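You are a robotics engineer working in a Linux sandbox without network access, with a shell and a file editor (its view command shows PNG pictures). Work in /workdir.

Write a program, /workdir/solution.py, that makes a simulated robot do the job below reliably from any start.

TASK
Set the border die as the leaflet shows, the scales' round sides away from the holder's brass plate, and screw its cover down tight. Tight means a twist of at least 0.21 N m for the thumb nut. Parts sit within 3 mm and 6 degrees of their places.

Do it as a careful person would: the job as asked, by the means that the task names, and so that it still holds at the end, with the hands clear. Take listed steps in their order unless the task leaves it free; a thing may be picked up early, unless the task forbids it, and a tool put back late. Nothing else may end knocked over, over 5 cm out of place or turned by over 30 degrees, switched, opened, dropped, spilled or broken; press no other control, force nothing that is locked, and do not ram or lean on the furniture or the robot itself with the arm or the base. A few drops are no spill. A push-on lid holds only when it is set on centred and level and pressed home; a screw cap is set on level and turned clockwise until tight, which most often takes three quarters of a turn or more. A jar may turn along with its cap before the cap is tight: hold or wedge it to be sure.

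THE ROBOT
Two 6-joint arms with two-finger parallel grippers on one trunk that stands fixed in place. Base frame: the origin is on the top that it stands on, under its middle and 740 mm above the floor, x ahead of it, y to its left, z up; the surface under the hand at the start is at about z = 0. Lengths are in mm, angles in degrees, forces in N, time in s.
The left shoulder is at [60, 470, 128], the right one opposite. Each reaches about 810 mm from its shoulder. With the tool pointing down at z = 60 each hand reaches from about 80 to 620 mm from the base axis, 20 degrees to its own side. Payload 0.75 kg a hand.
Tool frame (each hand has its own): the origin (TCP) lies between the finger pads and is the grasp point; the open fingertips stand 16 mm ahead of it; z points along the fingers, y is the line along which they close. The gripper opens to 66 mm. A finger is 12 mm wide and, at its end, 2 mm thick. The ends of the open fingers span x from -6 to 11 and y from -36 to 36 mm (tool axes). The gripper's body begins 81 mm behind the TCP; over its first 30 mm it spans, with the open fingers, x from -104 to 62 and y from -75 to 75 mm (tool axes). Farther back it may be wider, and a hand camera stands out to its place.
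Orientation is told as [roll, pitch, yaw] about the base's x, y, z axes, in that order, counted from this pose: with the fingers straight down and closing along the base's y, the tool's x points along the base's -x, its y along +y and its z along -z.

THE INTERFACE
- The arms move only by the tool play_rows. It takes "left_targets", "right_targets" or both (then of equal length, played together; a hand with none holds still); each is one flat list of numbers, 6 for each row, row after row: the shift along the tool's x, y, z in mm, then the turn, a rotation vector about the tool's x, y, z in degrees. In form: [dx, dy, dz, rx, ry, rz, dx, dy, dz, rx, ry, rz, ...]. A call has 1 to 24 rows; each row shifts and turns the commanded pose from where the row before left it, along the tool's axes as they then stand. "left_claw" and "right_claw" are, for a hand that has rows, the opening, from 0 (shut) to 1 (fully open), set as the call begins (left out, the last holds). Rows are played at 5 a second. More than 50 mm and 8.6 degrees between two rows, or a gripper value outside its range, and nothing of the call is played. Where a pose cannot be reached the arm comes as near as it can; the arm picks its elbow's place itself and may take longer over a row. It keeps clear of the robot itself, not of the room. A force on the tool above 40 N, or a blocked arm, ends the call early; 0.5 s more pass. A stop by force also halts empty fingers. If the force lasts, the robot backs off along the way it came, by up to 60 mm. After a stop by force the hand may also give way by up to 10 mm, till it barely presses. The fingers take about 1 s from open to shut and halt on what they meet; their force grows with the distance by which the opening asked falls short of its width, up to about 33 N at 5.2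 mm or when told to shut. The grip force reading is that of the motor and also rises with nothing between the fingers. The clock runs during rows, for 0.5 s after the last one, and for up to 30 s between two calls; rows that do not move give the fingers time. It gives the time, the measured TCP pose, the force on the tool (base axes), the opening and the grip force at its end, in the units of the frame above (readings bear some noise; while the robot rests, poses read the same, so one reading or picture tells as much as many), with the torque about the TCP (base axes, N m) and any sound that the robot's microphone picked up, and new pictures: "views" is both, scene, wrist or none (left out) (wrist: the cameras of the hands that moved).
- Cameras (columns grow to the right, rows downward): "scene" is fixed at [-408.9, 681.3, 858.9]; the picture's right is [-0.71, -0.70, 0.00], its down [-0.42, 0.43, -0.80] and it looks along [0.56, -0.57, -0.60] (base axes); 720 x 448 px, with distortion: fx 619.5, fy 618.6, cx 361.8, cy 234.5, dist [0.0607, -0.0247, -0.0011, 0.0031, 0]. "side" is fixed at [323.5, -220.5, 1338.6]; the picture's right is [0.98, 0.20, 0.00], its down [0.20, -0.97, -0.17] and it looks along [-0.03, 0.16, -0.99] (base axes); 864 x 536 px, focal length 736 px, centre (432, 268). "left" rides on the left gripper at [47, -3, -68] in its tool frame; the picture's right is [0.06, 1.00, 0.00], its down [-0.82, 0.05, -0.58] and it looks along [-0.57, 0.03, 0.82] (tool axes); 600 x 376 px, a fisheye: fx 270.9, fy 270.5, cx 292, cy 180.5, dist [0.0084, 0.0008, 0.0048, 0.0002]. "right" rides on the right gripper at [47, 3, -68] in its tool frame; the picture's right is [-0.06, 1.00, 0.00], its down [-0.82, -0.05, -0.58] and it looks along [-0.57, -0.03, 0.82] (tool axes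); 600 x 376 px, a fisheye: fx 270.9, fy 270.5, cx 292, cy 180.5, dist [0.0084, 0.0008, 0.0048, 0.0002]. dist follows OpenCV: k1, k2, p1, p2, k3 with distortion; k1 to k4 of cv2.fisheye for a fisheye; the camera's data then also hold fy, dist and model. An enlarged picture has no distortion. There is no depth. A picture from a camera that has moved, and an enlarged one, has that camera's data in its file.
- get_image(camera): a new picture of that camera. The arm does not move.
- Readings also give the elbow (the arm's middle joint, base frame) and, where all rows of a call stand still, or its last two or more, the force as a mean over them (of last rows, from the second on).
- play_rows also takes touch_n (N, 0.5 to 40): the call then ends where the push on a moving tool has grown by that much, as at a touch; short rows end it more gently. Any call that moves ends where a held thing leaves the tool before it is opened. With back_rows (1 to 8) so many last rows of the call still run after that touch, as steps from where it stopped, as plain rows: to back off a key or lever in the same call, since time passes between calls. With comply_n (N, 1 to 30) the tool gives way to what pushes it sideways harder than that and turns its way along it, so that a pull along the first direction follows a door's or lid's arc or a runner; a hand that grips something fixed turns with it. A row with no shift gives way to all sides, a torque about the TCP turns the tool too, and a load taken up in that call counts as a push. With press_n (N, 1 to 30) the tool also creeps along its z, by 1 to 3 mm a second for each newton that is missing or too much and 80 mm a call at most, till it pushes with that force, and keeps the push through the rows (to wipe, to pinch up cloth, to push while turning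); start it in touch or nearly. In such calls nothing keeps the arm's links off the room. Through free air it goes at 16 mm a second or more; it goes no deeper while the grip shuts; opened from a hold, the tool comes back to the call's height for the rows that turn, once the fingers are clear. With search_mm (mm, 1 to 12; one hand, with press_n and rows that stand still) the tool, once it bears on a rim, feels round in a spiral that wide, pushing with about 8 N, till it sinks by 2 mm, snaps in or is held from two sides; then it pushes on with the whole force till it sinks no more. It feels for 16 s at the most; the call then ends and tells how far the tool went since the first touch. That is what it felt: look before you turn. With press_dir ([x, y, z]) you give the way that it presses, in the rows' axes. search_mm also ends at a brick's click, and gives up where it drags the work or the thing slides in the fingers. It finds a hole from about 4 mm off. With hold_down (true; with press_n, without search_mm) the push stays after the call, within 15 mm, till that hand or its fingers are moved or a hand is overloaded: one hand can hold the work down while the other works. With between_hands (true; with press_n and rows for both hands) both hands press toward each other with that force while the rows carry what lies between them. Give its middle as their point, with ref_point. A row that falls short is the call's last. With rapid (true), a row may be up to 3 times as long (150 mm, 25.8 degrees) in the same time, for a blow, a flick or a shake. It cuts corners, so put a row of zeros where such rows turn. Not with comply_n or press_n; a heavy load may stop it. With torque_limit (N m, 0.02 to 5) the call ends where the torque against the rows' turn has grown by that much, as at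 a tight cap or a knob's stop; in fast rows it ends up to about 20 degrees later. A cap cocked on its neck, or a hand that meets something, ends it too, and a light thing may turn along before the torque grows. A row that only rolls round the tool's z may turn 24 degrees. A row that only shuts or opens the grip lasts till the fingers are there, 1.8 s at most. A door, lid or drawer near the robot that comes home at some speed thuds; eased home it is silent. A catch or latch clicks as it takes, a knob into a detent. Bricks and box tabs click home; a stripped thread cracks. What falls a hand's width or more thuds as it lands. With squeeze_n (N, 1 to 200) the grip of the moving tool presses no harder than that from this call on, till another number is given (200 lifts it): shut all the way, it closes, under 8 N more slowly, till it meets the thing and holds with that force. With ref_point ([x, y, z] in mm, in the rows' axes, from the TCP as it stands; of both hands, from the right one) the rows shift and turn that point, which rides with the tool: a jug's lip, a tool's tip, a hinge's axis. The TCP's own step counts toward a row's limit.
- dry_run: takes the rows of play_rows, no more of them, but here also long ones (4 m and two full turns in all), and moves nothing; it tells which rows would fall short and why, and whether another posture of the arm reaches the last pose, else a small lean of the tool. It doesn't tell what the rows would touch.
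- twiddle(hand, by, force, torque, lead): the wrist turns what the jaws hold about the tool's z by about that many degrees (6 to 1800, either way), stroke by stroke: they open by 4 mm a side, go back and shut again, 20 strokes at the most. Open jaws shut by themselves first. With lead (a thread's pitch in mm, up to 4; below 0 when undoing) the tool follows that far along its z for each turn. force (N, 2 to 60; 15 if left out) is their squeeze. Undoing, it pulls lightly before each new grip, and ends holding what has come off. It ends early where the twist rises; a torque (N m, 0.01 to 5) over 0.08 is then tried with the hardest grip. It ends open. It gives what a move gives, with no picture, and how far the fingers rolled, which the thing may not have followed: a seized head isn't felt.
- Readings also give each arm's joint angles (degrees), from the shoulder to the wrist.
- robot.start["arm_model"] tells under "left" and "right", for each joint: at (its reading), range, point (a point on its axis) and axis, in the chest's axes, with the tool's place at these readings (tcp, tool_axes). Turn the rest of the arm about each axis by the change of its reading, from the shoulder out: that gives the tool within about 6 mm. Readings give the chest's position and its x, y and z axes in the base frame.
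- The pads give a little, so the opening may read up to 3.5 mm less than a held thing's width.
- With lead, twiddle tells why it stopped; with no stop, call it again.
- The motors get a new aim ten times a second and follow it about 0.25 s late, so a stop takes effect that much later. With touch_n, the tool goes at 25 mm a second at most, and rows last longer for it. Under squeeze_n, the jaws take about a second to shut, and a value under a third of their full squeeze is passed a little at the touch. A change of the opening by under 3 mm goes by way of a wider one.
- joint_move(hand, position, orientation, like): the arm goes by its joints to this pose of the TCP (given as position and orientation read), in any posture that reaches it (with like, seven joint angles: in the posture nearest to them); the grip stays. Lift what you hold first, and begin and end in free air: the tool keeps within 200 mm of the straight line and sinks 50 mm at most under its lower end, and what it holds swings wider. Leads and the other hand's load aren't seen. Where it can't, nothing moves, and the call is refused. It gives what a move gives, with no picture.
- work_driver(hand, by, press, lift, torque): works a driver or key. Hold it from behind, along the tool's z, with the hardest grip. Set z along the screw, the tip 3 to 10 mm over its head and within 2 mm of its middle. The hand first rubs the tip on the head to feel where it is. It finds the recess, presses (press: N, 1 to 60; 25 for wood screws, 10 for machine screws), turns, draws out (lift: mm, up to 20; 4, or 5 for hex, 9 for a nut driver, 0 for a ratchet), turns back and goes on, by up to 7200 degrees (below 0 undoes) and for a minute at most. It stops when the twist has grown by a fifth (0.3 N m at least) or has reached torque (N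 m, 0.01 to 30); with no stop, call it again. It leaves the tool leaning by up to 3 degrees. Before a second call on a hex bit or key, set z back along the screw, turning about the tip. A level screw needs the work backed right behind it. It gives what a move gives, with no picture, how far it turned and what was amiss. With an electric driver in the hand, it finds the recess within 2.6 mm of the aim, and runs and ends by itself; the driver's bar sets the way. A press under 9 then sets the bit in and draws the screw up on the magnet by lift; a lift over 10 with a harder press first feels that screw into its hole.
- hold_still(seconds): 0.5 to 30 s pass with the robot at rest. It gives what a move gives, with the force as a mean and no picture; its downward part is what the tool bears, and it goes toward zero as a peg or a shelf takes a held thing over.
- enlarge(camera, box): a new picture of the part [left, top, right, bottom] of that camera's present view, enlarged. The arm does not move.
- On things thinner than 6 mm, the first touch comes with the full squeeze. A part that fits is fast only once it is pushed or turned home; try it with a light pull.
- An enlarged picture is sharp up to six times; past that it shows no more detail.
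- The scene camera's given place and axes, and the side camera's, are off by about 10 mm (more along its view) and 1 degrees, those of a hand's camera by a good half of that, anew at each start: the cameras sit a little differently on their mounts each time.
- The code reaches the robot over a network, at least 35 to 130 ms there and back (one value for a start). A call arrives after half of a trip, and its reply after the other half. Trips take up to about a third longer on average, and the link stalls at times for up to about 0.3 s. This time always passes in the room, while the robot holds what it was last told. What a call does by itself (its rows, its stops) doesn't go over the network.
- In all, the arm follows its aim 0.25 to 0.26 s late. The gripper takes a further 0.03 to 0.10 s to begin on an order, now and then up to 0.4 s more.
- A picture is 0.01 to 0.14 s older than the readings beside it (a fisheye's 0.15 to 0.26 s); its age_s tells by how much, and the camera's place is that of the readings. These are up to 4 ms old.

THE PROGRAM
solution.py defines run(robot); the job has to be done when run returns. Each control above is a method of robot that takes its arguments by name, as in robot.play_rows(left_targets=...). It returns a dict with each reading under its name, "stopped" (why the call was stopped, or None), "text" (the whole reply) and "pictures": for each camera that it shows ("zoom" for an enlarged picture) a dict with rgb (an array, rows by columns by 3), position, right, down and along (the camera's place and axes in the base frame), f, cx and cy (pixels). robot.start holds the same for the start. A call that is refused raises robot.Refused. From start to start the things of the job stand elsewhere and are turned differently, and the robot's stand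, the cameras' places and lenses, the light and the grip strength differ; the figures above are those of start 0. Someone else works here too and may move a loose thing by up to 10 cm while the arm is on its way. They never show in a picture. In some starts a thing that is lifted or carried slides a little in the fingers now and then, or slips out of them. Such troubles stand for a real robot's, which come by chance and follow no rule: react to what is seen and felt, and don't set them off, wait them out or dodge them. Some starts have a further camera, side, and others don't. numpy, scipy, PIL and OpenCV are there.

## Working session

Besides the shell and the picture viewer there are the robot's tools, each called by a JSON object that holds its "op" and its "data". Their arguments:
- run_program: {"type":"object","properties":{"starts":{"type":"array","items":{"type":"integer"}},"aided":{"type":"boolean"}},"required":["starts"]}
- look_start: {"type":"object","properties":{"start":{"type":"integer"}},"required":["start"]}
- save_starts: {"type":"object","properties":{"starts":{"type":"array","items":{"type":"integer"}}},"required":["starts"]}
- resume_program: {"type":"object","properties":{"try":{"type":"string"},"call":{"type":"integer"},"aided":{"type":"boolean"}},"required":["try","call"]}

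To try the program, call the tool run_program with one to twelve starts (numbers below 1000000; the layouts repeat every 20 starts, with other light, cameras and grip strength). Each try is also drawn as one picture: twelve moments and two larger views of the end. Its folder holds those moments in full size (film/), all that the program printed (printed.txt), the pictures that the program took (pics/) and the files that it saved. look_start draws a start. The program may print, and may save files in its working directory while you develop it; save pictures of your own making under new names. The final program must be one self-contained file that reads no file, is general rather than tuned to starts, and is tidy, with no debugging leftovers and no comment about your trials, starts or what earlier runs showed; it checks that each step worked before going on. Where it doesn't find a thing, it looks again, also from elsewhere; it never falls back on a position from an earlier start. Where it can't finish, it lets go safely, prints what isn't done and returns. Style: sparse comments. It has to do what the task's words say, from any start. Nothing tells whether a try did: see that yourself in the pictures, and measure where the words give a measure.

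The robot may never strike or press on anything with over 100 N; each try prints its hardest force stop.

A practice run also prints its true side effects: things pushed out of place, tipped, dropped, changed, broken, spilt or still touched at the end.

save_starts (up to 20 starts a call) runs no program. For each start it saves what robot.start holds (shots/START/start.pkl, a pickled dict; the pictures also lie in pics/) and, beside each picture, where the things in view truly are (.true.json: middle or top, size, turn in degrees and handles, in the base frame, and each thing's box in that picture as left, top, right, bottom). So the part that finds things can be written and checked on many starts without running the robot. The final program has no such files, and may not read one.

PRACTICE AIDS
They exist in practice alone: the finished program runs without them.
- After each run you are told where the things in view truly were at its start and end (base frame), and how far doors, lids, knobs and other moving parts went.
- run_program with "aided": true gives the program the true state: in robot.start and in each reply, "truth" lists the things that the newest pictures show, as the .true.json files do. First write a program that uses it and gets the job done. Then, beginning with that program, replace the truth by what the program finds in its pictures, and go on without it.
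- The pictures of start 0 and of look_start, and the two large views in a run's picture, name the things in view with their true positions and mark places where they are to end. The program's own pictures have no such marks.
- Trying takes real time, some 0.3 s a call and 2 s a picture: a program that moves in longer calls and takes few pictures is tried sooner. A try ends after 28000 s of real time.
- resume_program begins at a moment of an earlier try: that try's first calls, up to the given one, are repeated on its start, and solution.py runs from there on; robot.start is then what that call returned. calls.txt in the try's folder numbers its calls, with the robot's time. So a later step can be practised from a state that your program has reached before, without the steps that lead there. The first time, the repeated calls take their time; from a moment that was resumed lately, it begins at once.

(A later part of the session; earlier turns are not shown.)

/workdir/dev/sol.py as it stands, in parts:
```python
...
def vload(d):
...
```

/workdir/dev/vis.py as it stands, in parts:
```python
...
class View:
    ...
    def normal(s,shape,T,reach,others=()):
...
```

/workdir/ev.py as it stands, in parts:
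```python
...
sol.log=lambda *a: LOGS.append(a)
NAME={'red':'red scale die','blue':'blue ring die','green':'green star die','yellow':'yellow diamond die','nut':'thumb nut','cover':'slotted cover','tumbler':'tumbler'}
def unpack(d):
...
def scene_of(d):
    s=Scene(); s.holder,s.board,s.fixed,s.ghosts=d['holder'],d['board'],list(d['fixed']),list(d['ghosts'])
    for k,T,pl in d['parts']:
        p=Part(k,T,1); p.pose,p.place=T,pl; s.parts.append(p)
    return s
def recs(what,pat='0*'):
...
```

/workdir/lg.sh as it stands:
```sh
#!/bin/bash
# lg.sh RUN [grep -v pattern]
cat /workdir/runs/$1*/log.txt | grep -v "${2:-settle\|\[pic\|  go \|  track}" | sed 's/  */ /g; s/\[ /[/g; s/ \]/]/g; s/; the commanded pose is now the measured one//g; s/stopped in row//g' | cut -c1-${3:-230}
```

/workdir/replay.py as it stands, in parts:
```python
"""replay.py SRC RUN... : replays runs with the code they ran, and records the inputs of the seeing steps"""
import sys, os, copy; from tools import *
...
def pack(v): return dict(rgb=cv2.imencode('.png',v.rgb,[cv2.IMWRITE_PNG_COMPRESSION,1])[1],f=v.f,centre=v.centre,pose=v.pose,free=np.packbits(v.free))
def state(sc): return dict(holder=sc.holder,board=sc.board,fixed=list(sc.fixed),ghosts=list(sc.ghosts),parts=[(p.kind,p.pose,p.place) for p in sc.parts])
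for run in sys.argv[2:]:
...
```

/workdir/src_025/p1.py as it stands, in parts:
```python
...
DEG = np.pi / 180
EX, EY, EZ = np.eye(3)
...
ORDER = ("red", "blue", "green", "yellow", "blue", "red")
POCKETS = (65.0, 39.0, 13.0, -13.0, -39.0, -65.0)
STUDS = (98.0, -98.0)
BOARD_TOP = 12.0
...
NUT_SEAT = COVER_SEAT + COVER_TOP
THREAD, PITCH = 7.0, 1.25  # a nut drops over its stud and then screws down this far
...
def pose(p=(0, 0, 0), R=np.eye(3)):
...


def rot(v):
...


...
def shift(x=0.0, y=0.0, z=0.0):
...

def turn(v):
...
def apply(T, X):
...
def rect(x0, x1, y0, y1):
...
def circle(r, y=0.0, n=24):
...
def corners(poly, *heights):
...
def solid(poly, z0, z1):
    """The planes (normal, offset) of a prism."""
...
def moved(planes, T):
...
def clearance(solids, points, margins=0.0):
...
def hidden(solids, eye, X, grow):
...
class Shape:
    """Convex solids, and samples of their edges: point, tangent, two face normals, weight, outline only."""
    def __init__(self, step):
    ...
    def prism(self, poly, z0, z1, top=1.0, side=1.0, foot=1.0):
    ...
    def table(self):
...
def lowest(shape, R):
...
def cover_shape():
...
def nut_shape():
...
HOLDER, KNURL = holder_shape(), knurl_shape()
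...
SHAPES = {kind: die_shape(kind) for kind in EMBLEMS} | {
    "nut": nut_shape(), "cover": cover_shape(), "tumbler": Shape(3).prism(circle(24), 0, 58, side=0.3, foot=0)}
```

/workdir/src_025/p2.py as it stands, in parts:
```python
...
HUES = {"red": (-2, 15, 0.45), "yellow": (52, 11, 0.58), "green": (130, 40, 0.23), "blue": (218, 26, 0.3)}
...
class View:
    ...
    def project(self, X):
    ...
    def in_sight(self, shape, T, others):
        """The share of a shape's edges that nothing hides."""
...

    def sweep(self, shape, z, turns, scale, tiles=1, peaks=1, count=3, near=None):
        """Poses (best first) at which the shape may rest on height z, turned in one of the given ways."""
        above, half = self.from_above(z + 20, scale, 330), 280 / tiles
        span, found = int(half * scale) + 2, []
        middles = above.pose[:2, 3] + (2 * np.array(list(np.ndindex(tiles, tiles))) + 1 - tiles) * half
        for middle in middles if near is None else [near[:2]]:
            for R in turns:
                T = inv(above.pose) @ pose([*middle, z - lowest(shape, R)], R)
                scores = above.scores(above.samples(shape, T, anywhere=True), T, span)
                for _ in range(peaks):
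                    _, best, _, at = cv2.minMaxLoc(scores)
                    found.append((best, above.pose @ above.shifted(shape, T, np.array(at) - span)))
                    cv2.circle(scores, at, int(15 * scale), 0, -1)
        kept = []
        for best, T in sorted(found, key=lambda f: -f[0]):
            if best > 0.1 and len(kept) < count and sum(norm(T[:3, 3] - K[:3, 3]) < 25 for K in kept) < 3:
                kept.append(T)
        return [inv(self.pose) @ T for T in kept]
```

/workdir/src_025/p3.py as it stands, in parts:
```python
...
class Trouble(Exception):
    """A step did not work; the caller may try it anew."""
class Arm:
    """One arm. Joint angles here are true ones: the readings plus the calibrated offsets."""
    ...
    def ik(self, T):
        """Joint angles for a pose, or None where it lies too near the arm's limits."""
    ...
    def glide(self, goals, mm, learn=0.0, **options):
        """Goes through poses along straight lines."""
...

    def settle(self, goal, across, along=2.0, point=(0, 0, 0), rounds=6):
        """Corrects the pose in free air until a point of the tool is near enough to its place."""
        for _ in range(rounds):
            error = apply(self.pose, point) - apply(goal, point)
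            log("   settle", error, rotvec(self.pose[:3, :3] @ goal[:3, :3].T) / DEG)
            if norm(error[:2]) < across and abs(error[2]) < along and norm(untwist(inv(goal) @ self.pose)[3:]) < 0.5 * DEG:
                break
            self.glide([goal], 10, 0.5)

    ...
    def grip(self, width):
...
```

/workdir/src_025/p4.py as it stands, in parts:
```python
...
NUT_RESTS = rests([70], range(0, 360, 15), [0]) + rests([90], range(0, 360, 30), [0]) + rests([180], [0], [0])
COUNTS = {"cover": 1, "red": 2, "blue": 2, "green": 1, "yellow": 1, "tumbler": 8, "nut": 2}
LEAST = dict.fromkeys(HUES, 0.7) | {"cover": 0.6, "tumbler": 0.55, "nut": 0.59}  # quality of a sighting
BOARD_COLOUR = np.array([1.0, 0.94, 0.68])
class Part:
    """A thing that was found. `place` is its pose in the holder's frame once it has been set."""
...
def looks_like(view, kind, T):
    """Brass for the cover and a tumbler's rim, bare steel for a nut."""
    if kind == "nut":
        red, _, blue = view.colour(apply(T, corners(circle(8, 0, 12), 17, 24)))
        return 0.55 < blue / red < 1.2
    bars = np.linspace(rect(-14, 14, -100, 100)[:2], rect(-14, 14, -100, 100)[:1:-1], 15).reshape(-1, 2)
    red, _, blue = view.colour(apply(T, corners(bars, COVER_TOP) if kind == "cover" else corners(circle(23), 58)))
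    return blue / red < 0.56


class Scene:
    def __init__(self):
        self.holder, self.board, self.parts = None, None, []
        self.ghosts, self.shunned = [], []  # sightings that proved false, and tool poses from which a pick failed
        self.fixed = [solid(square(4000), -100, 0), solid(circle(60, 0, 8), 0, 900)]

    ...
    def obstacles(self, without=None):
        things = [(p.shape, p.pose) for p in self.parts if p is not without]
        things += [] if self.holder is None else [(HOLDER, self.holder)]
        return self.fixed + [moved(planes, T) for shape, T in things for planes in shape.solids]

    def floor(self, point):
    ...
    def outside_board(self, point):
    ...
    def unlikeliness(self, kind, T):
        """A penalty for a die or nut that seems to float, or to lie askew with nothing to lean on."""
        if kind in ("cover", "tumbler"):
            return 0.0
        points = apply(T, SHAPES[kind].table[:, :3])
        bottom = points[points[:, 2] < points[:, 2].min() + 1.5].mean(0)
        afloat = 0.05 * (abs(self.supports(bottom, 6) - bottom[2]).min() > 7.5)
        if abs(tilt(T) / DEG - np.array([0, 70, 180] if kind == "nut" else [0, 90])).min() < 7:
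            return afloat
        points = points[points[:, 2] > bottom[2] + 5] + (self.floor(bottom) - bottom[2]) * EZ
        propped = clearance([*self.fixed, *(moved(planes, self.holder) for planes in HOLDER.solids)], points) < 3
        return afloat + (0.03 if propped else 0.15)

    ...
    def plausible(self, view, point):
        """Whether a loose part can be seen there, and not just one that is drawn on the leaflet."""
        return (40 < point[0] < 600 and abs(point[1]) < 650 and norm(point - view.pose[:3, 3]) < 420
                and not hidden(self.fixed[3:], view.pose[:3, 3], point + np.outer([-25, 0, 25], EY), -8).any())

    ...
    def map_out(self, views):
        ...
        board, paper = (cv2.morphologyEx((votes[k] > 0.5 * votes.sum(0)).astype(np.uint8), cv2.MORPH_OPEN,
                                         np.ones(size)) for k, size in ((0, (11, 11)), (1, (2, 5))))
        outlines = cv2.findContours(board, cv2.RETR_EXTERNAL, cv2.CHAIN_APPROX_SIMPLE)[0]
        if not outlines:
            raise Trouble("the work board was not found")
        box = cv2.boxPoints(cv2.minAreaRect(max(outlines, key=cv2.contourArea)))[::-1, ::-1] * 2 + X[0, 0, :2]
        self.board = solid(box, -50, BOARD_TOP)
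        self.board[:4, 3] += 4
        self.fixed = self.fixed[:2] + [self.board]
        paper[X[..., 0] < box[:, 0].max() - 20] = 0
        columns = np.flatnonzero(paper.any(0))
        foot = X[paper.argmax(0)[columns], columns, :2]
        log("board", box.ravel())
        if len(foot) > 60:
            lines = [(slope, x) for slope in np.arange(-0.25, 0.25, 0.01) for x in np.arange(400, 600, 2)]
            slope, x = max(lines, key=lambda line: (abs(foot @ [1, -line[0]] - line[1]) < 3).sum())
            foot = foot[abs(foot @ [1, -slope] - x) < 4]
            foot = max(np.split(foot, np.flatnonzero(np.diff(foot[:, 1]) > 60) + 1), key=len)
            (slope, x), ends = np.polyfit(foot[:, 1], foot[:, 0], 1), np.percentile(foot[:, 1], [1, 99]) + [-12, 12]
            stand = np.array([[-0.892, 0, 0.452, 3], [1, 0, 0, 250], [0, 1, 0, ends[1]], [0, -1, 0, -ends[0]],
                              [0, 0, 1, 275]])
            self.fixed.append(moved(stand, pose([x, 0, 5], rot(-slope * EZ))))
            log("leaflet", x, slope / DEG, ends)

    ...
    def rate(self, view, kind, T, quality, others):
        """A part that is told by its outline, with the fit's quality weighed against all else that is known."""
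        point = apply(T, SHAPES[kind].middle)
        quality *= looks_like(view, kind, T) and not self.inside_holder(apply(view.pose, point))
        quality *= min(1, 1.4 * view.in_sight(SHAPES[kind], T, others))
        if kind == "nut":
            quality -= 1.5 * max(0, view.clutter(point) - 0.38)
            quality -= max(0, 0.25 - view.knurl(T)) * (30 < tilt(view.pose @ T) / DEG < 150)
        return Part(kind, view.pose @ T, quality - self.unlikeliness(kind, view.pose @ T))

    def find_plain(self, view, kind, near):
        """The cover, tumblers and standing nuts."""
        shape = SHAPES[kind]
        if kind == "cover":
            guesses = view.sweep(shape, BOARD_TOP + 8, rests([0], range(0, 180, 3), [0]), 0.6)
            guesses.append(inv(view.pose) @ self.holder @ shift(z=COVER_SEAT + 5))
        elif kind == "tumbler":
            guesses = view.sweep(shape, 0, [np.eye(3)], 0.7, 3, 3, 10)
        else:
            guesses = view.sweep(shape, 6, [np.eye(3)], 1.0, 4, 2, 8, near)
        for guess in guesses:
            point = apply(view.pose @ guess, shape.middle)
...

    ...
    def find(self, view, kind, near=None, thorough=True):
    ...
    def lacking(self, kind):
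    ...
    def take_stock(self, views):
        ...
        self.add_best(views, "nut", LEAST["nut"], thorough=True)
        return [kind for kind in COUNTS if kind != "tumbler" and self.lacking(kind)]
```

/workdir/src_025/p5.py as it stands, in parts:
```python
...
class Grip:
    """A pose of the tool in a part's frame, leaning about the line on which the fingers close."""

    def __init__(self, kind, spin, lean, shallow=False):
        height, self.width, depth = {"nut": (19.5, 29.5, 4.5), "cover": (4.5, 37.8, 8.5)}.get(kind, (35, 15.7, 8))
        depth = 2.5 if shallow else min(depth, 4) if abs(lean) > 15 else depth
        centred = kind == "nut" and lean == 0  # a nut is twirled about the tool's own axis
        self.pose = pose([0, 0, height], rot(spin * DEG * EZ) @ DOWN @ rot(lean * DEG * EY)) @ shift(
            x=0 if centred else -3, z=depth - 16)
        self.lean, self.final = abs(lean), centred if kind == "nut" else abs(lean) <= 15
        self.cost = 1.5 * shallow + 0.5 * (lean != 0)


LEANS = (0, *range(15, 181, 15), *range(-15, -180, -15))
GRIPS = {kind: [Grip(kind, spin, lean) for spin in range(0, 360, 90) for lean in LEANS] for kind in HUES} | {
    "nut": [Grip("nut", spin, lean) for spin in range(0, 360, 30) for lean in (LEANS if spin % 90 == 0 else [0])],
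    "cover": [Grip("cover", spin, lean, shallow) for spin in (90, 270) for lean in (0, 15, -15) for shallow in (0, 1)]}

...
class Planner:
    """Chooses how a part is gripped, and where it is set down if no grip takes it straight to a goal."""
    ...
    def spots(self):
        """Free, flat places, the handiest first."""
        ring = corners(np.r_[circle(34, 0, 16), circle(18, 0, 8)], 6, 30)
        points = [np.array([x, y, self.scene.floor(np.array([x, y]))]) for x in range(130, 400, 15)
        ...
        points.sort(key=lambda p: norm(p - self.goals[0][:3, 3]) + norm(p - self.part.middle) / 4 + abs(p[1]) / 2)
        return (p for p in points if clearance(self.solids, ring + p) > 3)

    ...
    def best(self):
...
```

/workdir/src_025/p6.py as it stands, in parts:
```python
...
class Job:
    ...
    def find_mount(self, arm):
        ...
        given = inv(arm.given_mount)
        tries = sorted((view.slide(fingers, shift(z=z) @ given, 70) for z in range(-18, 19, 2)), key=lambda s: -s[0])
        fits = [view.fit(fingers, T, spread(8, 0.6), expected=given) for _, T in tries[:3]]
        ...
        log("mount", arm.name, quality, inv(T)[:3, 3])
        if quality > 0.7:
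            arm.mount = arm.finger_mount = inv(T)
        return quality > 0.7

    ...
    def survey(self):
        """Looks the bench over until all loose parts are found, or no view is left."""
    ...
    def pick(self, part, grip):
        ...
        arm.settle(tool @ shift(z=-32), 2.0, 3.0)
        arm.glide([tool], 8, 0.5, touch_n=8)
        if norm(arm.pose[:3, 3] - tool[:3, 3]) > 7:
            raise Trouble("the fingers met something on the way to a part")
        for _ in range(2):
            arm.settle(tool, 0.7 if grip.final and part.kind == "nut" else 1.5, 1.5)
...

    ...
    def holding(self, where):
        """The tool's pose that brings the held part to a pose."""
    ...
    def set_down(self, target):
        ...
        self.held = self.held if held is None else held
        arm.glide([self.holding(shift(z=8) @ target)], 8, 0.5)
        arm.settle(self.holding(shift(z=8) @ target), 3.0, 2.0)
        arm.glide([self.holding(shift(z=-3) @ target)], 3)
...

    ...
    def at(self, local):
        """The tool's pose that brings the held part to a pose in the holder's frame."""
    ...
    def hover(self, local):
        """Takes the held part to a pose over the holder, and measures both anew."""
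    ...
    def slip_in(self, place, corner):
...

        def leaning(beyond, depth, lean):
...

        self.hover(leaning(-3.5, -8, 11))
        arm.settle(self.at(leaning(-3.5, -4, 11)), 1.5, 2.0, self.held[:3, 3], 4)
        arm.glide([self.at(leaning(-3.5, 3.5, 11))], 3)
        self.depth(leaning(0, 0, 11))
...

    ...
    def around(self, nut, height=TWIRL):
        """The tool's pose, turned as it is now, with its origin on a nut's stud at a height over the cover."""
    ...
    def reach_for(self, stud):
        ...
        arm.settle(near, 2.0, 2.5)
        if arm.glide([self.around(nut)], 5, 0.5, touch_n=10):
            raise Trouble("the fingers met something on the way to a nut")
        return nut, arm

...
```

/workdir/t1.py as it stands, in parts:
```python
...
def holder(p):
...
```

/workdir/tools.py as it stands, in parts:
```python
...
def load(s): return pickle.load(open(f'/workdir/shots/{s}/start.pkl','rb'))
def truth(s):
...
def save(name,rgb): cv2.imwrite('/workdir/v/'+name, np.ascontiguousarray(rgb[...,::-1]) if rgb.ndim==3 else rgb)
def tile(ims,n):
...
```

View /workdir/v/s.png

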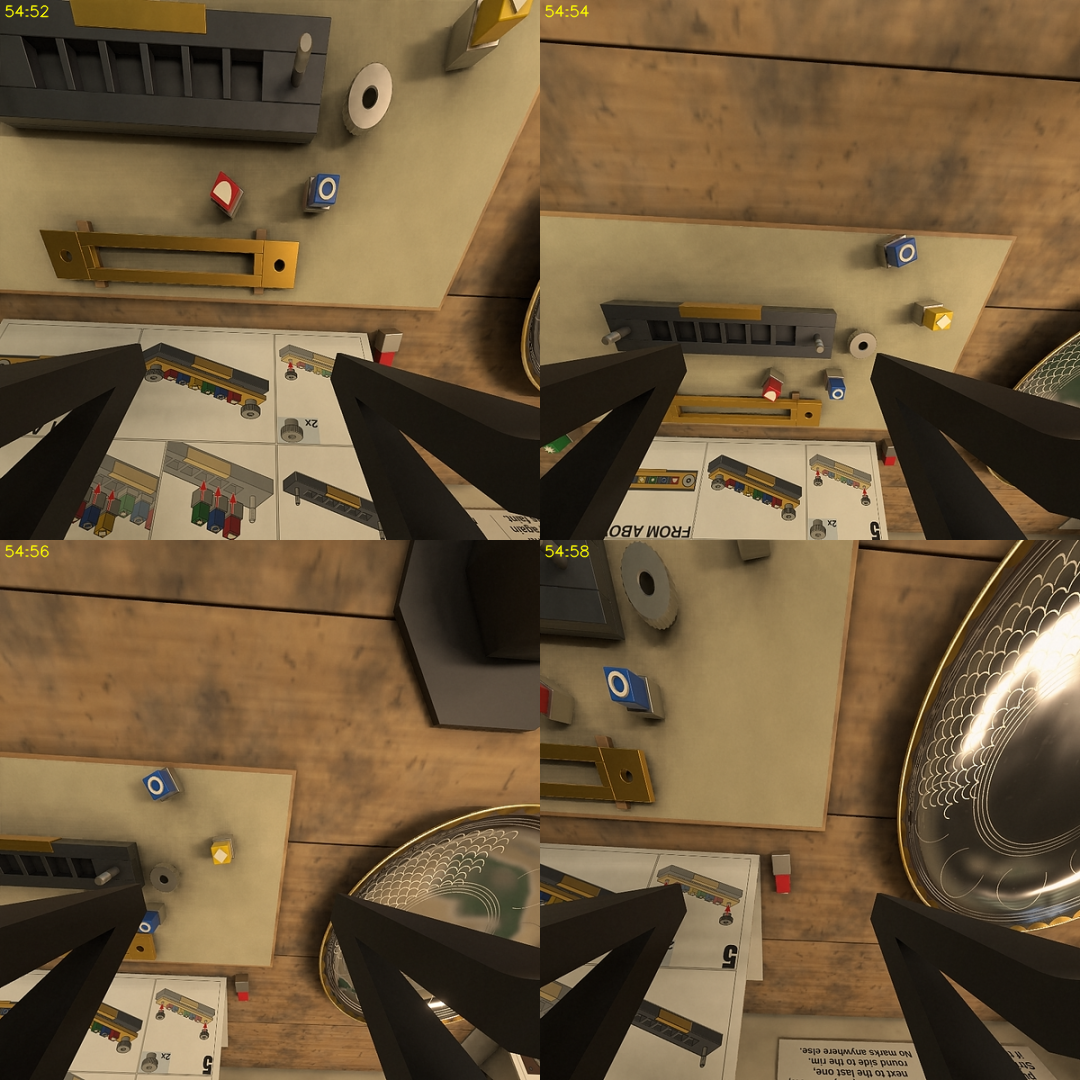

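View /workdir/runs/025_start54/film.png

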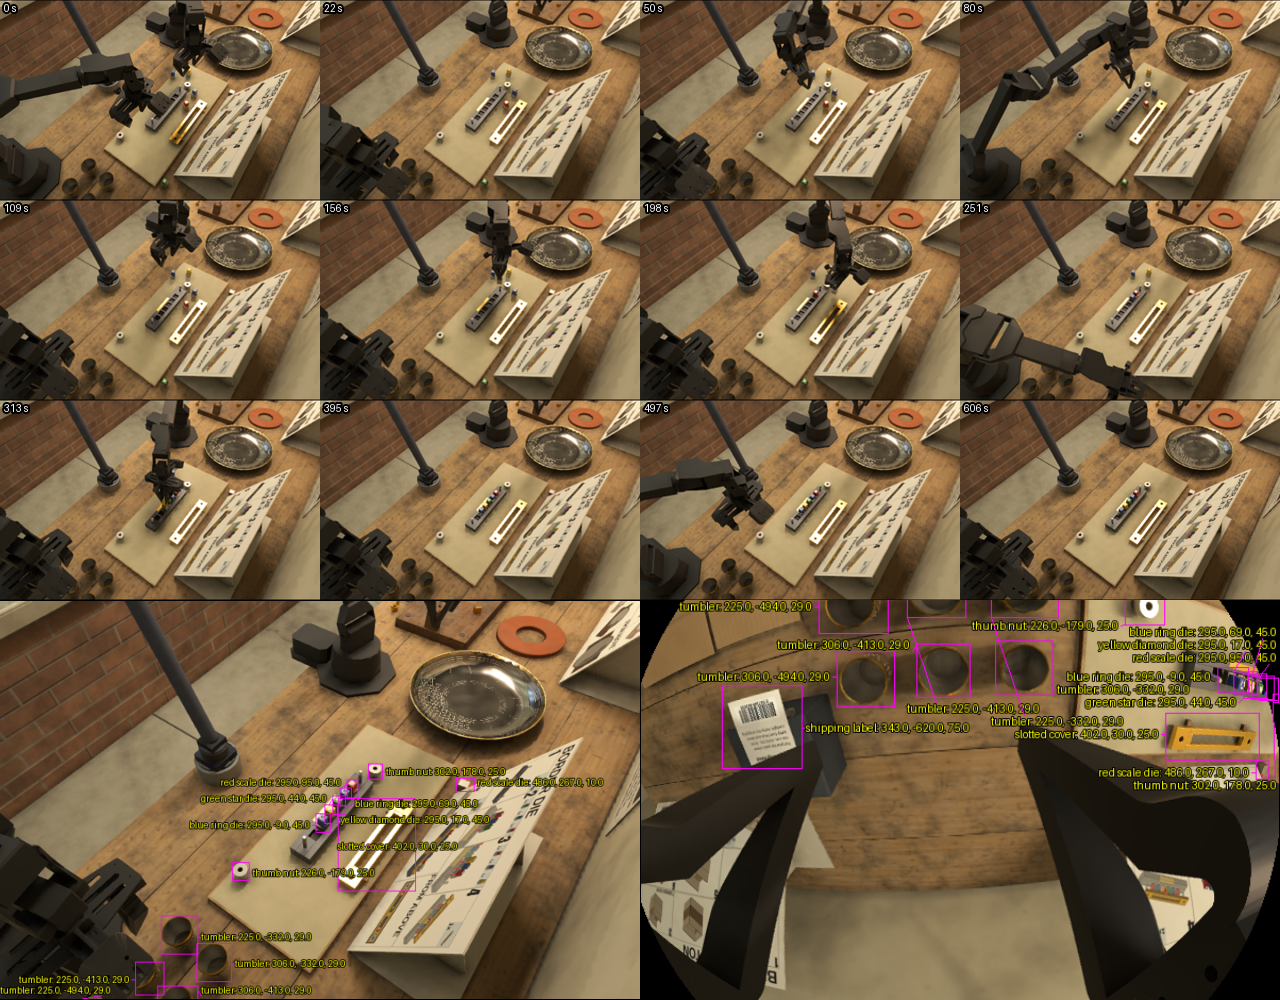

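```bash
cd /workdir; cat /tmp/replay1.txt; python3 - <<'E'
from tools import *
import numpy as np
seen=set()
for s in range(20):
    try: T=truth(s)
    except Exception as e: print(s,e); continue
    hy=[t for t in T if t['name']=='cream work board']
    for t in T:
        if t['name'] not in seen: seen.add(t['name']); print({k:v for k,v in t.items() if k!='box'})
P=[]
for s in range(20):
    T=truth(s); c=[t for t in T if t['name']=='slotted cover'][0]['centre'][1]
    lf=[t for t in T if 'leaflet' in t['name']]
    print(s,c,lf and (lf[0]['centre'],lf[0].get('turn',lf[0].get('yaw'))),[(t['name'][:3],t['centre'][0],t['centre'][1]-c,t.get('tilt')) for t in T if ('die' in t['name'].split()[-1:] or 'nut' in t['name']) and t.get('tilt',0)>5])
    P+=[(t['centre'][0],t['centre'][1]-c) for t in T if ('die' in t['name'].split()[-1:] or 'nut' in t['name'])]
P=np.array(P); print(P.min(0),P.max(0))
im=np.full((450,750,3),255,np.uint8)
cv2.rectangle(im,(375-280,320-120-100),(375+280,320+120-100),(200,200,100),1)
for x,y in P: cv2.circle(im,(int(375+y),int(x-100)),3,(255,0,0),-1)
save('s.png',im)
E
```

```text
runs/025_start54 266 266 32
{'name': 'red scale die', 'centre': [186.0, 26.0, 23.0], 'size': [20.0, 20.0, 46.0], 'yaw': -72.0, 'tilt': 0, 'foot_top_z': [0.0, 46.0]}
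{'name': 'blue ring die', 'centre': [269.0, -124.0, 35.0], 'size': [20.0, 20.0, 46.0], 'yaw': 119.0, 'tilt': 0, 'foot_top_z': [12.0, 58.0]}
{'name': 'green star die', 'centre': [462.0, -205.0, 20.0], 'size': [20.0, 20.0, 46.0], 'yaw': -91.0, 'tilt': 60, 'foot_top_z': [0.0, 40.0]}
{'name': 'yellow diamond die', 'centre': [296.0, 211.0, 35.0], 'size': [20.0, 20.0, 46.0], 'yaw': 150.0, 'tilt': 0, 'foot_top_z': [12.0, 58.0]}
{'name': 'slotted cover', 'centre': [402.0, 30.0, 25.0], 'size': [228.0, 38.0, 9.0], 'yaw': -90.0, 'tilt': 0, 'foot_top_z': [20.0, 29.0]}
{'name': 'thumb nut', 'centre': [190.0, 115.0, 13.0], 'size': [30.0, 30.0, 26.0], 'yaw': 112.0, 'tilt': 0, 'foot_top_z': [0.0, 26.0]}
{'name': 'die holder', 'centre': [294.0, 30.0, 42.0], 'size': [232.0, 50.0, 59.0], 'yaw': -90.0, 'tilt': 0, 'foot_top_z': [12.0, 71.0]}
{'name': 'cream work board', 'centre': [320.0, 30.0, 10.0], 'size': [560.0, 240.0, 20.0], 'yaw': -90.0, 'tilt': 0, 'foot_top_z': [0.0, 20.0]}
{'name': 'tumbler', 'centre': [306.0, -332.0, 29.0], 'size': [49.0, 47.0, 58.0], 'yaw': -90.0, 'tilt': 0, 'foot_top_z': [0.0, 58.0]}
{'name': 'border die leaflet', 'centre': [576.0, 2.0, 133.0], 'size': [420.0, 193.0, 265.0], 'yaw': -92.0, 'tilt': 0, 'foot_top_z': [0.0, 265.0]}
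{'name': 'unfinished tray', 'centre': [375.0, 425.0, 21.0], 'size': [322.0, 322.0, 42.0], 'yaw': -150.0, 'tilt': 0, 'foot_top_z': [0.0, 42.0]}
0 30.0 ([576.0, 2.0, 133.0], -92.0) [('gre', 462.0, -235.0, 60)]
1 30.0 ([589.0, -4.0, 133.0], -95.0) [('gre', 462.0, -168.0, 72), ('blu', 167.0, -98.0, 90)]
2 -70.0 [] [('blu', 156.0, -79.0, 90), ('thu', 186.0, -226.0, 71)]
3 30.0 ([576.0, -49.0, 133.0], -88.0) [('blu', 149.0, -87.0, 90)]
4 30.0 ([575.0, 73.0, 133.0], -93.0) []
5 30.0 ([572.0, 32.0, 133.0], -95.0) [('blu', 156.0, -133.0, 90)]
6 30.0 ([578.0, 50.0, 133.0], -91.0) [('blu', 156.0, 64.0, 90)]
7 30.0 ([577.0, 48.0, 133.0], -94.0) []
8 30.0 [] [('red', 397.0, -334.0, 90)]
9 30.0 ([588.0, -9.0, 133.0], -91.0) []
10 30.0 ([569.0, 55.0, 133.0], -93.0) [('gre', 380.0, -322.0, 90)]
11 30.0 [] [('gre', 470.0, -268.0, 90)]
12 30.0 ([562.0, -39.0, 133.0], -92.0) [('red', 169.0, -80.0, 90), ('blu', 149.0, -26.0, 90), ('red', 150.0, 259.0, 90)]
13 30.0 ([584.0, 21.0, 133.0], -87.0) []
14 30.0 ([565.0, 30.0, 133.0], -90.0) [('red', 486.0, 237.0, 90)]
15 30.0 ([573.0, -42.0, 133.0], -84.0) []
16 30.0 [] []
17 -20.0 [] []
18 30.0 ([576.0, 47.0, 133.0], -86.0) []
19 30.0 ([584.0, 74.0, 133.0], -93.0) []
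[ 149. -336.] [486. 259.]
```

View /workdir/v/s.png

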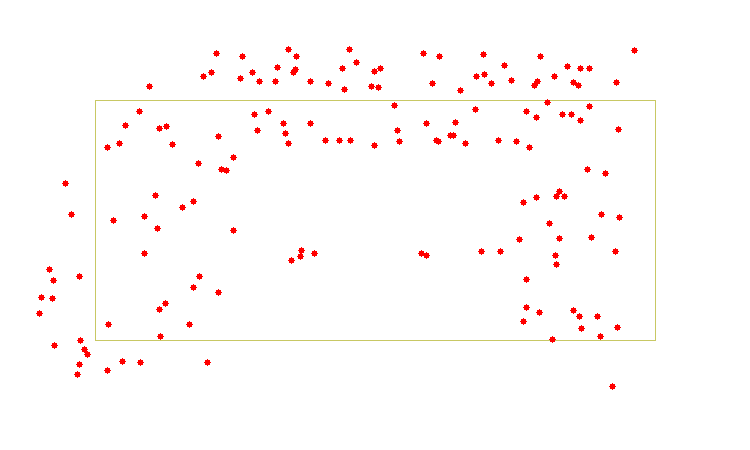

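```bash
cd /workdir; cat > t53.py <<'E'
from ev import *
f=open('runs/025_start53/survey.pkl','rb'); V=[]
try:
    while 1: V.append(pickle.load(f))
except EOFError: pass
print(len(V)); ims=[]
for d in V[16:20:1]:
    v=vload(d); X=np.stack(np.meshgrid(np.arange(350,450,.25),np.arange(-90,150,.25),20,indexing='ij'),-1)[:,:,0]
    im=cv2.remap(v.rgb,v.project(X).astype(np.float32),None,cv2.INTER_LINEAR)
    for k in range(0,960,40): im[:8,k]=255
    for k in range(0,400,40): im[k,:8]=255
    ims.append(im)
save('s.png',tile(ims[:2],1))
E
python3 t53.py; grep "^board" runs/025*/log.txt
```

```text
48
runs/025_start44/log.txt:board [ 436. -244.  436.  308.  204.  308.  204. -244.]
runs/025_start53/log.txt:board [ 443.05  303.98  208.01  305.59  204.21 -249.36  439.25 -250.97]
runs/025_start54/log.txt:board [ 436. -246.  436.  308.  204.  308.  204. -246.]
runs/025_start55/log.txt:board [ 440.8   305.83  206.19  308.88  198.98 -246.22  433.59 -249.27]
runs/025_start56/log.txt:board [ 434. -246.  434.  308.  200.  308.  200. -246.]
runs/025_start57/log.txt:board [ 438.73 -297.94  436.17  256.98  201.46  255.9   204.01 -299.02]
runs/025_start58/log.txt:board [ 430. -248.  430.  304.  196.  304.  196. -248.]
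runs/025_start59/log.txt:board [ 444.  308.  208.  308.  208. -246.  444. -246.]
runs/025_start61/log.txt:board [ 438. -246.  438.  306.  204.  306.  204. -246.]
runs/025_start62/log.txt:board [ 438. -346.  438.  208.  204.  208.  204. -346.]
runs/025_start63/log.txt:board [ 442.64 -244.86  437.32  310.68  201.1   308.42  206.41 -247.13]
runs/025_start70/log.txt:board [ 434. -246.  434.  308.  200.  308.  200. -246.]
```

View /workdir/v/s.png

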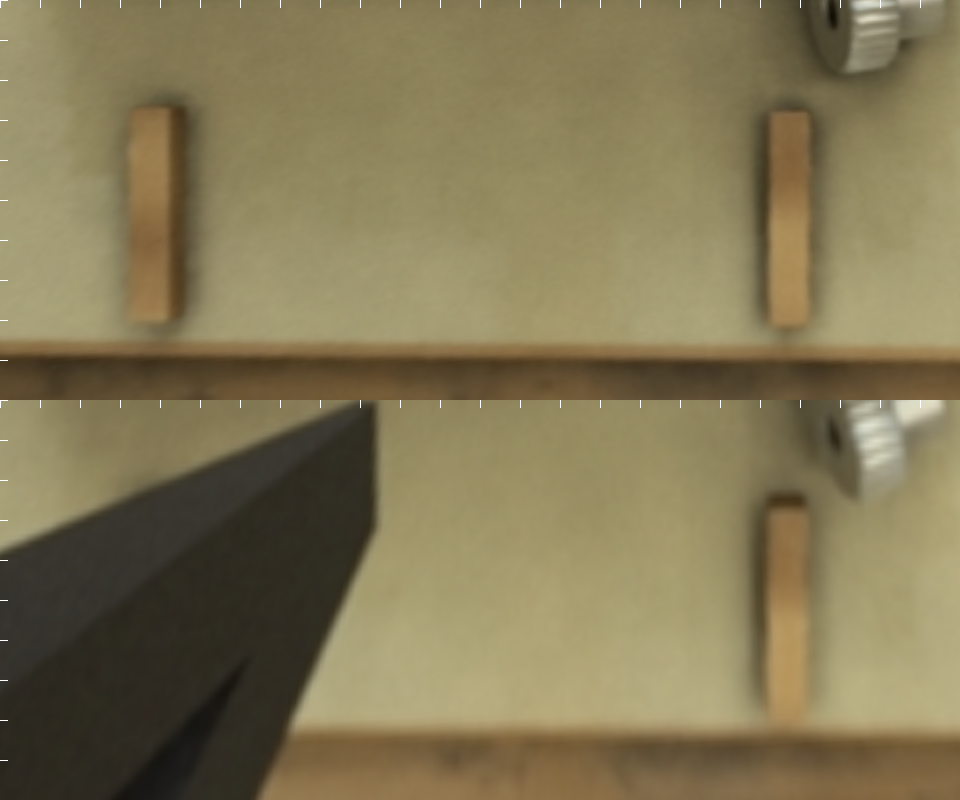

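```bash
cd /workdir; python3 - <<'E'
def sub(p,*pairs):
    s=open(p).read()
    for a,b in pairs:
        assert s.count(a)==1,(p,a,s.count(a))
        s=s.replace(a,b)
    open(p,'w').write(s)
sub('src/p1.py',('''    "nut": nut_shape(), "cover": cover_shape(), "tumbler": Shape(3).prism(circle(24), 0, 58, side=0.3, foot=0)}''',
'''    "nut": nut_shape(), "cover": cover_shape(), "tumbler": Shape(3).prism(circle(24), 0, 58, side=0.3, foot=0),
    "tray": Shape(5).prism(circle(161, 0, 40), 0, 41, side=0, foot=0)}
BATTENS = [solid(rect(54, 110, y - 6, y + 6), 0, BOARD_TOP + 8) for y in (-80, 80)]  # in the board's frame'''))
sub('src/p3.py',('''    def settle(self, goal''','''    def feel_to(self, goal, mm):
        """Glides to a pose with care; the joints' friction alone can set off one stop, so it takes two."""
        for _ in range(2):
            if not self.glide([goal], mm, 0.5, touch_n=8) or norm(self.pose[:3, 3] - goal[:3, 3]) < 6:
                return
        raise Trouble("the fingers met something on the way to a part")

    def settle(self, goal'''))
sub('src/p4.py',
('''COUNTS = {"cover": 1, "red": 2, "blue": 2, "green": 1, "yellow": 1, "tumbler": 8, "nut": 2}
LEAST = dict.fromkeys(HUES, 0.7) | {"cover": 0.6, "tumbler": 0.55, "nut": 0.59}  # quality of a sighting''',
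'''COUNTS = {"tray": 1, "cover": 1, "red": 2, "blue": 2, "green": 1, "yellow": 1, "tumbler": 8, "nut": 2}
LEAST = dict.fromkeys(HUES, 0.7) | {"tray": 0.55, "cover": 0.6, "tumbler": 0.55, "nut": 0.59}  # of a fit's quality
BYSTANDERS = ("tray", "tumbler")'''),
('''    """Brass for the cover and a tumbler's rim, bare steel for a nut."""''','''    """Brass for the cover and a tumbler's rim, bare steel for a nut."""
    if kind == "tray":
        return True'''),
('self.holder, self.board, self.parts = None, None, []','self.holder, self.board, self.leaflet, self.parts = None, None, [], []'),
('return self.fixed + [moved(planes, T)','return self.fixed + self.leaflet + [moved(planes, T)'),
('if kind in ("cover", "tumbler"):','if kind in ("cover", *BYSTANDERS):'),
('clearance([*self.fixed, *(moved(planes, self.holder) for planes in HOLDER.solids)], points) < 3','clearance(self.fixed + self.leaflet + [moved(HOLDER.solids[0], self.holder)], points) < 3'),
('hidden(self.fixed[3:],','hidden(self.leaflet,'),
('''        self.fixed = self.fixed[:2] + [self.board]
''','''        ahead = max(self.board[:4, :3], key=lambda normal: normal[0])
        frame = pose([*box.mean(0), 0], np.c_[ahead, np.cross(EZ, ahead), EZ])
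        self.fixed += [self.board, *(moved(planes, frame) for planes in BATTENS)]
'''),
('self.fixed.append(moved(stand, pose([x, 0, 5], rot(-slope * EZ))))','self.leaflet = [moved(stand, pose([x, 0, 5], rot(-slope * EZ)))]'),
('quality *= min(1, 1.4 * view.in_sight(SHAPES[kind], T, others))','quality *= min(1, (6 if kind == "tray" else 1.4) * view.in_sight(SHAPES[kind], T, others))'),
('''        elif kind == "tumbler":
''','''        elif kind == "tray":
            guesses = view.sweep(shape, 0, [np.eye(3)], 0.5, least=0.04)
        elif kind == "tumbler":
'''),
('"""The cover, tumblers and standing nuts."""','"""Things that are told by their outlines and stand upright."""'),
('if kind != "tumbler" and self.lacking(kind)]','if kind not in BYSTANDERS and self.lacking(kind)]'),
)
sub('src/p2.py',('count=3, near=None):','count=3, near=None, least=0.1):'),('if best > 0.1 and len','if best > least and len'))
sub('src/p5.py',
('''    def __init__(self, kind, spin, lean, shallow=False):
        height, self.width, depth = {"nut": (19.5, 29.5, 4.5), "cover": (4.5, 37.8, 8.5)}.get(kind, (35, 15.7, 8))
        depth = 2.5 if shallow else min(depth, 4) if abs(lean) > 15 else depth
        centred = kind == "nut" and lean == 0  # a nut is twirled about the tool's own axis
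''','''    def __init__(self, by, spin, lean, shallow=False):
        height, self.width, depth = {"head": (35, 15.7, 8), "foot": (12, 19.8, 4), "knurl": (19.5, 29.5, 4.5),
                                     "edges": (4.5, 37.8, 8.5)}[by]
        depth = 2.5 if shallow else min(depth, 4) if abs(lean) > 15 else depth
        centred = by == "knurl" and lean == 0  # a nut is twirled about the tool's own axis
'''),
('''        self.lean, self.final = abs(lean), centred if kind == "nut" else abs(lean) <= 15
        self.cost = 1.5 * shallow + 0.5 * (lean != 0)
''','''        self.lean, self.final = abs(lean), centred if by == "knurl" else abs(lean) <= 15
        self.cost = 1.5 * shallow + 0.5 * (lean != 0) + 6 * (by == "foot")
'''),
('''GRIPS = {kind: [Grip(kind, spin, lean) for spin in range(0, 360, 90) for lean in LEANS] for kind in HUES} | {
    "nut": [Grip("nut", spin, lean)''','''DIE_GRIPS = [Grip(by, spin, lean) for by in ("head", "foot") for spin in range(0, 360, 90) for lean in LEANS
             if by == "head" or abs(lean) >= 75]
GRIPS = dict.fromkeys(HUES, DIE_GRIPS) | {
    "nut": [Grip("knurl", spin, lean)'''),
('Grip("cover", spin','Grip("edges", spin'),
('ring = corners(np.r_[circle(34, 0, 16), circle(18, 0, 8)], 6, 30)','room = corners(np.r_[circle(34, 0, 16), circle(22, 0, 12), circle(9, 0, 5)], 6, 20)'),
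('clearance(self.solids, ring + p)','clearance(self.solids, room + p)'),
)
sub('src/p6.py',
('for z in range(-18, 19, 2)), key','for z in range(-36, 37, 2)), key'),
('''        if quality > 0.7:
            arm.mount = arm.finger_mount = inv(T)
        return quality > 0.7''','''        if quality > 0.8:
            arm.mount = arm.finger_mount = inv(T)
        return quality > 0.8'''),
('''        arm.glide([tool], 8, 0.5, touch_n=8)
        if norm(arm.pose[:3, 3] - tool[:3, 3]) > 7:
            raise Trouble("the fingers met something on the way to a part")
''','''        arm.feel_to(tool, 8)
'''),
('''        if arm.glide([self.around(nut)], 5, 0.5, touch_n=10):
            raise Trouble("the fingers met something on the way to a nut")
''','''        arm.feel_to(self.around(nut), 5)
'''),
('''        arm.glide([self.holding(shift(z=8) @ target)], 8, 0.5)
''','''        if arm.glide([self.holding(shift(z=8) @ target)], 8, 0.5):
            self.scene.fixed.append(moved(solid(circle(10, 0, 8), 0, 20), pose(target[:3, 3])))
            raise Trouble("something is in the way where a part was to be set down")
'''),
('''        self.hover(leaning(-3.5, -8, 11))
''','''        if any(arm.ik(self.at(leaning(-3.5, depth, 11))) is None for depth in (-12, 5)):
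            return False
        self.hover(leaning(-3.5, -8, 11))
'''),
('arm.glide([self.at(leaning(-3.5, 3.5, 11))], 3)','arm.glide([self.at(leaning(-3.5, 3.5, 11))], 3, 0.5)'),
)
s=open('ev.py').read()
s=s.replace("s.holder,s.board,s.fixed,s.ghosts=d['holder'],d['board'],list(d['fixed']),list(d['ghosts'])","s.holder,s.board,s.fixed,s.ghosts=d['holder'],d['board'],list(d['fixed']),list(d['ghosts'])\n    if 'leaflet' in d: s.leaflet=d['leaflet']\n    else: s.leaflet,s.fixed=s.fixed[3:],s.fixed[:3]").replace("'tumbler':'tumbler'}","'tumbler':'tumbler','tray':'unfinished tray'}")
open('ev.py','w').write(s)
s=open('replay.py').read()
s=s.replace("def state(sc): return dict(","def state(sc): return dict(**({'leaflet':sc.leaflet} if hasattr(sc,'leaflet') else {}),")
open('replay.py','w').write(s)
E
./build.sh; cat > t54.py <<'E'
from ev import *
seen=set()
for r in recs('stock','02[45]*'):
    k=r['id'].split(':')[0]
    if k in seen: continue
    seen.add(k); sc=scene_of(r['scene']); sc.parts=[]; views=[unpack(v) for v in r['views']]
    F=[(round(p.quality,2),i,(p.middle-sc.holder[:3,3]*[0,1,0]).round().tolist(),round(v.in_sight(p.shape,inv(v.pose)@p.pose,[]),2)) for i,v in enumerate(views) for p in sc.find(v,'tray')]
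    F.sort(reverse=True); ok=lambda f:norm(np.subtract(f[2][:2],[375,495]))<15
    print(k,[f for f in F if ok(f)][:2],'|',[f for f in F if not ok(f)][:2])
E
python3 t54.py; cat /tmp/replay1.txt
```

```text
024/40 [(np.float64(0.99), 6, [380.0, 495.0, 21.0], 0.44), (np.float64(0.69), 7, [370.0, 501.0, 20.0], 0.34)] | [(np.float64(0.27), 1, [275.0, -91.0, 41.0], 0.84), (np.float64(0.22), 2, [277.0, -129.0, 44.0], 0.61)]
024/41 [(np.float64(0.99), 6, [376.0, 495.0, 20.0], 0.46), (np.float64(0.98), 7, [375.0, 495.0, 22.0], 0.45)] | [(np.float64(0.36), 2, [347.0, -434.0, 21.0], 0.51), (np.float64(0.24), 5, [295.0, 50.0, 41.0], 0.82)]
024/42 [(np.float64(0.94), 6, [373.0, 499.0, 21.0], 0.36), (np.float64(0.67), 7, [363.0, 498.0, 20.0], 0.41)] | [(np.float64(0.27), 5, [249.0, 93.0, 31.0], 0.78), (np.float64(0.22), 2, [274.0, -128.0, 44.0], 0.63)]
024/43 [(np.float64(0.96), 6, [369.0, 494.0, 21.0], 0.43), (np.float64(0.88), 7, [367.0, 496.0, 21.0], 0.43)] | [(np.float64(0.22), 2, [352.0, -127.0, 30.0], 0.82), (np.float64(0.2), 1, [276.0, -48.0, 41.0], 0.84)]
024/45 [(np.float64(0.92), 7, [368.0, 498.0, 21.0], 0.44)] | [(np.float64(0.53), 6, [360.0, 475.0, 18.0], 0.47), (np.float64(0.24), 5, [269.0, 1.0, 40.0], 0.63)]
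024/46 [(np.float64(0.94), 6, [367.0, 500.0, 19.0], 0.37)] | [(np.float64(0.55), 7, [338.0, 493.0, 22.0], 0.39), (np.float64(0.33), 2, [419.0, -361.0, 20.0], 0.78)]
024/47 [(np.float64(0.97), 6, [368.0, 495.0, 22.0], 0.43)] | [(np.float64(0.76), 7, [356.0, 500.0, 20.0], 0.37), (np.float64(0.31), 3, [527.0, -340.0, 19.0], 0.83)]
024/48 [(np.float64(0.99), 6, [373.0, 493.0, 22.0], 0.44), (np.float64(0.96), 7, [373.0, 495.0, 22.0], 0.44)] | [(np.float64(0.27), 2, [277.0, -322.0, 21.0], 0.79), (np.float64(0.25), 0, [276.0, 28.0, 42.0], 0.39)]
024/49 [(np.float64(0.97), 6, [375.0, 492.0, 21.0], 0.44), (np.float64(0.73), 7, [362.0, 496.0, 20.0], 0.42)] | [(np.float64(0.25), 1, [248.0, -95.0, 30.0], 0.76), (np.float64(0.22), 5, [287.0, 46.0, 41.0], 0.82)]
024/50 [(np.float64(0.98), 6, [369.0, 494.0, 19.0], 0.48)] | [(np.float64(0.16), 2, [268.0, -128.0, 40.0], 0.54), (np.float64(0.15), 4, [302.0, -32.0, 42.0], 0.39)]
024/51 [(np.float64(0.98), 6, [373.0, 499.0, 21.0], 0.38), (np.float64(0.93), 7, [371.0, 495.0, 22.0], 0.43)] | [(np.float64(0.33), 2, [346.0, -433.0, 22.0], 0.49), (np.float64(0.25), 1, [250.0, -94.0, 31.0], 0.75)]
024/52 [(np.float64(0.98), 7, [380.0, 493.0, 21.0], 0.45), (np.float64(0.74), 6, [389.0, 491.0, 20.0], 0.36)] | [(np.float64(0.21), 5, [272.0, 51.0, 41.0], 0.85), (np.float64(0.19), 2, [270.0, -126.0, 40.0], 0.6)]
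025/53 [(np.float64(0.98), 7, [380.0, 494.0, 22.0], 0.45), (np.float64(0.98), 6, [379.0, 492.0, 20.0], 0.47)] | [(np.float64(0.22), 2, [269.0, -131.0, 55.0], 0.5), (np.float64(0.2), 5, [276.0, 90.0, 40.0], 0.86)]
025/54 [(np.float64(0.99), 6, [374.0, 499.0, 20.0], 0.37), (np.float64(0.71), 7, [363.0, 498.0, 20.0], 0.33)] | [(np.float64(0.25), 5, [270.0, 91.0, 40.0], 0.84), (np.float64(0.24), 2, [269.0, -125.0, 41.0], 0.5)]
runs/025_start54 266 266 32
```

```bash
cd /workdir; cat > t55.py <<'E'
from ev import *
import time
class R: start=load(0)
def make(seed):
    g=np.random.default_rng(seed); arms=[Arm(R,'left'),Arm(R,'right')]
    hy=g.choice([30,30,30,-20,-70]); sc=Scene(); sc.holder=shift(294,hy,12)
    sc.board=solid(rect(198,442,hy-282,hy+282),-50,12); sc.fixed+=[sc.board,*(moved(b,shift(320,hy)) for b in BATTENS)]
    ly=g.uniform(-50,75); a=g.uniform(-6,6)*DEG
    stand=np.array([[-0.892,0,0.452,3],[1,0,0,250],[0,1,0,216],[0,-1,0,216],[0,0,1,275]])
    sc.leaflet=[moved(stand,shift(g.uniform(562,590),ly,5)@turn(a*EZ)@shift(-93))]
    P=lambda k,T: sc.parts.append(Part(k,T,1))
    P('tray',shift(375,hy+495)); [P('tumbler',shift(x,hy-y)) for x in (225,306) for y in (362,443)]
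    kind='nut' if g.random()<.25 else g.choice(['red','blue']); pocket=g.integers(6); S=SHAPES[kind]
    if kind=='nut':
        for i in range(6): P(ORDER[i],sc.holder@shift(0,POCKETS[i],10))
        P('cover',sc.holder@shift(z=33)); goals=[sc.holder@shift(0,STUDS[pocket%2],NUT_SEAT+THREAD)@turn(t*DEG*EZ) for t in range(0,360,30)]
    else:
        P('cover',shift(402,hy,20))
        for i in range(pocket): P(ORDER[i],sc.holder@shift(0,POCKETS[i],10))
        goals=[sc.holder@shift(0,POCKETS[pocket],10)@turn(t*DEG*EZ) for t in ([0] if kind=='red' else range(0,360,90))]
    def place(k,mode,gap):
        S=SHAPES[k]
        while 1:
            p=np.array([g.uniform(145,490),hy+g.uniform(-340,280),0]); h=g.uniform(0,6.283); o=sc.outside_board(p)
            if mode=='edge':
                if not 22<o<50: continue
                n=sc.board[:4][np.argmax(sc.board[:4,:2]@p[:2]-sc.board[:4,3])]; h=np.arctan2(n[1],n[0])+np.pi/2+g.normal()*.3
            Rr=rot(h*EZ)@rot((0 if mode=='up' else 70 if k=='nut' else 90)*DEG*EX)@rot(g.integers(4)*np.pi/2*EZ)
            if -15<o<0: continue
            T=pose(p-Rr@S.middle*[1,1,0]+(sc.floor(p)-lowest(S,Rr))*EZ,Rr); X=apply(T,S.table[:,:3]); X=X[X[:,2]>sc.floor(p)+2]
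            ob=sc.obstacles()
            if clearance(ob[:3],X)>1 and clearance(ob[3:],X)>gap: return T
    for k in (['nut'] if kind=='nut' else ['nut','nut']+['yellow']*(5-pocket)): P(k,place(k,'up',20))
    mode=g.choice(['edge','any','up']); P(kind,place(kind,mode,4 if mode!='up' else 12))
    return sc,arms,sc.parts[-1],goals,mode,hy
def one(seed):
    sc,arms,part,goals,mode,hy=make(seed); t0=time.process_time(); out=[]; ok=False
    head='%d %s %s %s axis %s'%(seed,part.kind,mode,(part.middle-[0,hy,0]).round()[:2],part.pose[:2,2].round(1))
    for k in range(5):
        try: m=Planner(sc,arms,part,goals).best()
        except Trouble as e: out.append(str(e)[16:30]); break
        out.append('%s%s/%d/%.0f'%(m.arm.name[0],'F' if m.grip.cost>5 else '',m.grip.lean,m.cost))
        if m.final: ok=True; break
        part.pose=Part(part.kind,m.target,1).pose
    return ok,mode,len(out),head+' '+' '.join(out)+' %.0fs'%(time.process_time()-t0)
if __name__=='__main__':
    import multiprocessing as mp
    cv2.setNumThreads(1); seeds=eval(sys.argv[1]); Rs=[]
    with mp.Pool(2) as p:
        for r in p.imap(one,seeds):
            Rs.append(r)
            if not r[0] or r[2]>3 or len(seeds)<30: print(r[0],r[3],flush=True)
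    for m in ('up','edge','any'): print(m,sum(r[0] for r in Rs if r[1]==m),sum(1 for r in Rs if r[1]==m),np.bincount([r[2] for r in Rs if r[1]==m and r[0]]))
E
export OMP_NUM_THREADS=1 OPENBLAS_NUM_THREADS=1; cat /tmp/replay1.txt; time timeout 560 python3 t55.py 'range(90)'
```

```text
runs/025_start54 266 266 32
up 36 36 [ 0 30  6]
edge 21 21 [ 0  0 14  7]
any 33 33 [ 0  0 19 14]
real	4m39.261s
user	6m23.408s
sys	0m0.108s
```

```bash
cd /workdir; ps aux | grep replay | head -5; cat /tmp/replay1.txt; export OMP_NUM_THREADS=1 OPENBLAS_NUM_THREADS=1; pkill -f "replay.py src_025 025_start6[13]"; (python3 t55.py 'range(90,500)' > /tmp/t55.txt 2>&1 &); ./lg.sh 025_start62 'settle\|\[pic\|  track\|  go \|depth\|holder' | grep -n "found nut\|nut" | head -30
```

```text
agent     7686  0.0  0.0   4320  2656 ?        S    17:20   0:00 grep replay
runs/025_start54 266 266 32
runs/025_start62 644 644 98
23:found nut 0.86 [322.9 104.99 23.61] 0.0 0.0
24:found nut 0.76 [186.03 -295.87 10.97] 70.11 -87.41
84:found nut 0.82 [323.39 104.77 26.1] 0.0 0.0
85:found nut 0.8 [185.72 -295.16 12.33] 68.69 -90.27
105:found nut 0.87 [322.89 105.06 23.53] 0.0 0.0
106:found nut 0.81 [186. -294.69 11.72] 68.53 -90.43
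165:plan nut left 1.4 0 True [294.6 28.72 59.78] 0.0
166: look nut 0.93 [0.2 -0.05 1.01] 0.0 0.0
167:plan nut left 0.2 0 True [294.6 28.72 59.78] 0.0
172:SITS nut 0.92 [0.05 0.01 -0.12 0.23 -0.02 0.] 0.99
179:SITS nut 0.94 [0.05 -0.03 0.02 0.3 0.1 -0.01] 0.99
180:plan nut right 10.62 30 False [235. -210. 12.] 0.0
181: look nut 0.58 [-5.25 -1.55 4.19] 68.79 -104.44
182:plan nut right 9.45 30 False [235. -210. 12.] 0.0
189:plan nut right 1.3 0 True [294.14 -166.54 60.12] 0.0
190: look nut 0.85 [-1.03 -0.55 0.41] 0.0 0.0
191:plan nut right 0.1 0 True [294.14 -166.54 60.12] 0.0
196:SITS nut 0.91 [0.15 -0.17 0.26 0.33 0.39 0.02] 0.99
203:SITS nut 0.84 [-0. -0.24 0.85 0.18 0.3 0.03] 0.99
204:== checkpoint running_the_nuts_down 489 cpu 205.4
266:== checkpoint tightening_the_nuts 639 cpu 206.44
274:SITS nut 0.0 [-1.45 -1.53 -0.92 0. 0. -0.] 0.0
275:SITS nut 0.79 [-0.15 0.23 0.24 -0.01 -0.33 -0.04] 0.99
276:SITS nut 0.86 [-0.25 -0.1 0.31 0.2 -0.27 -0.03] 0.99
```

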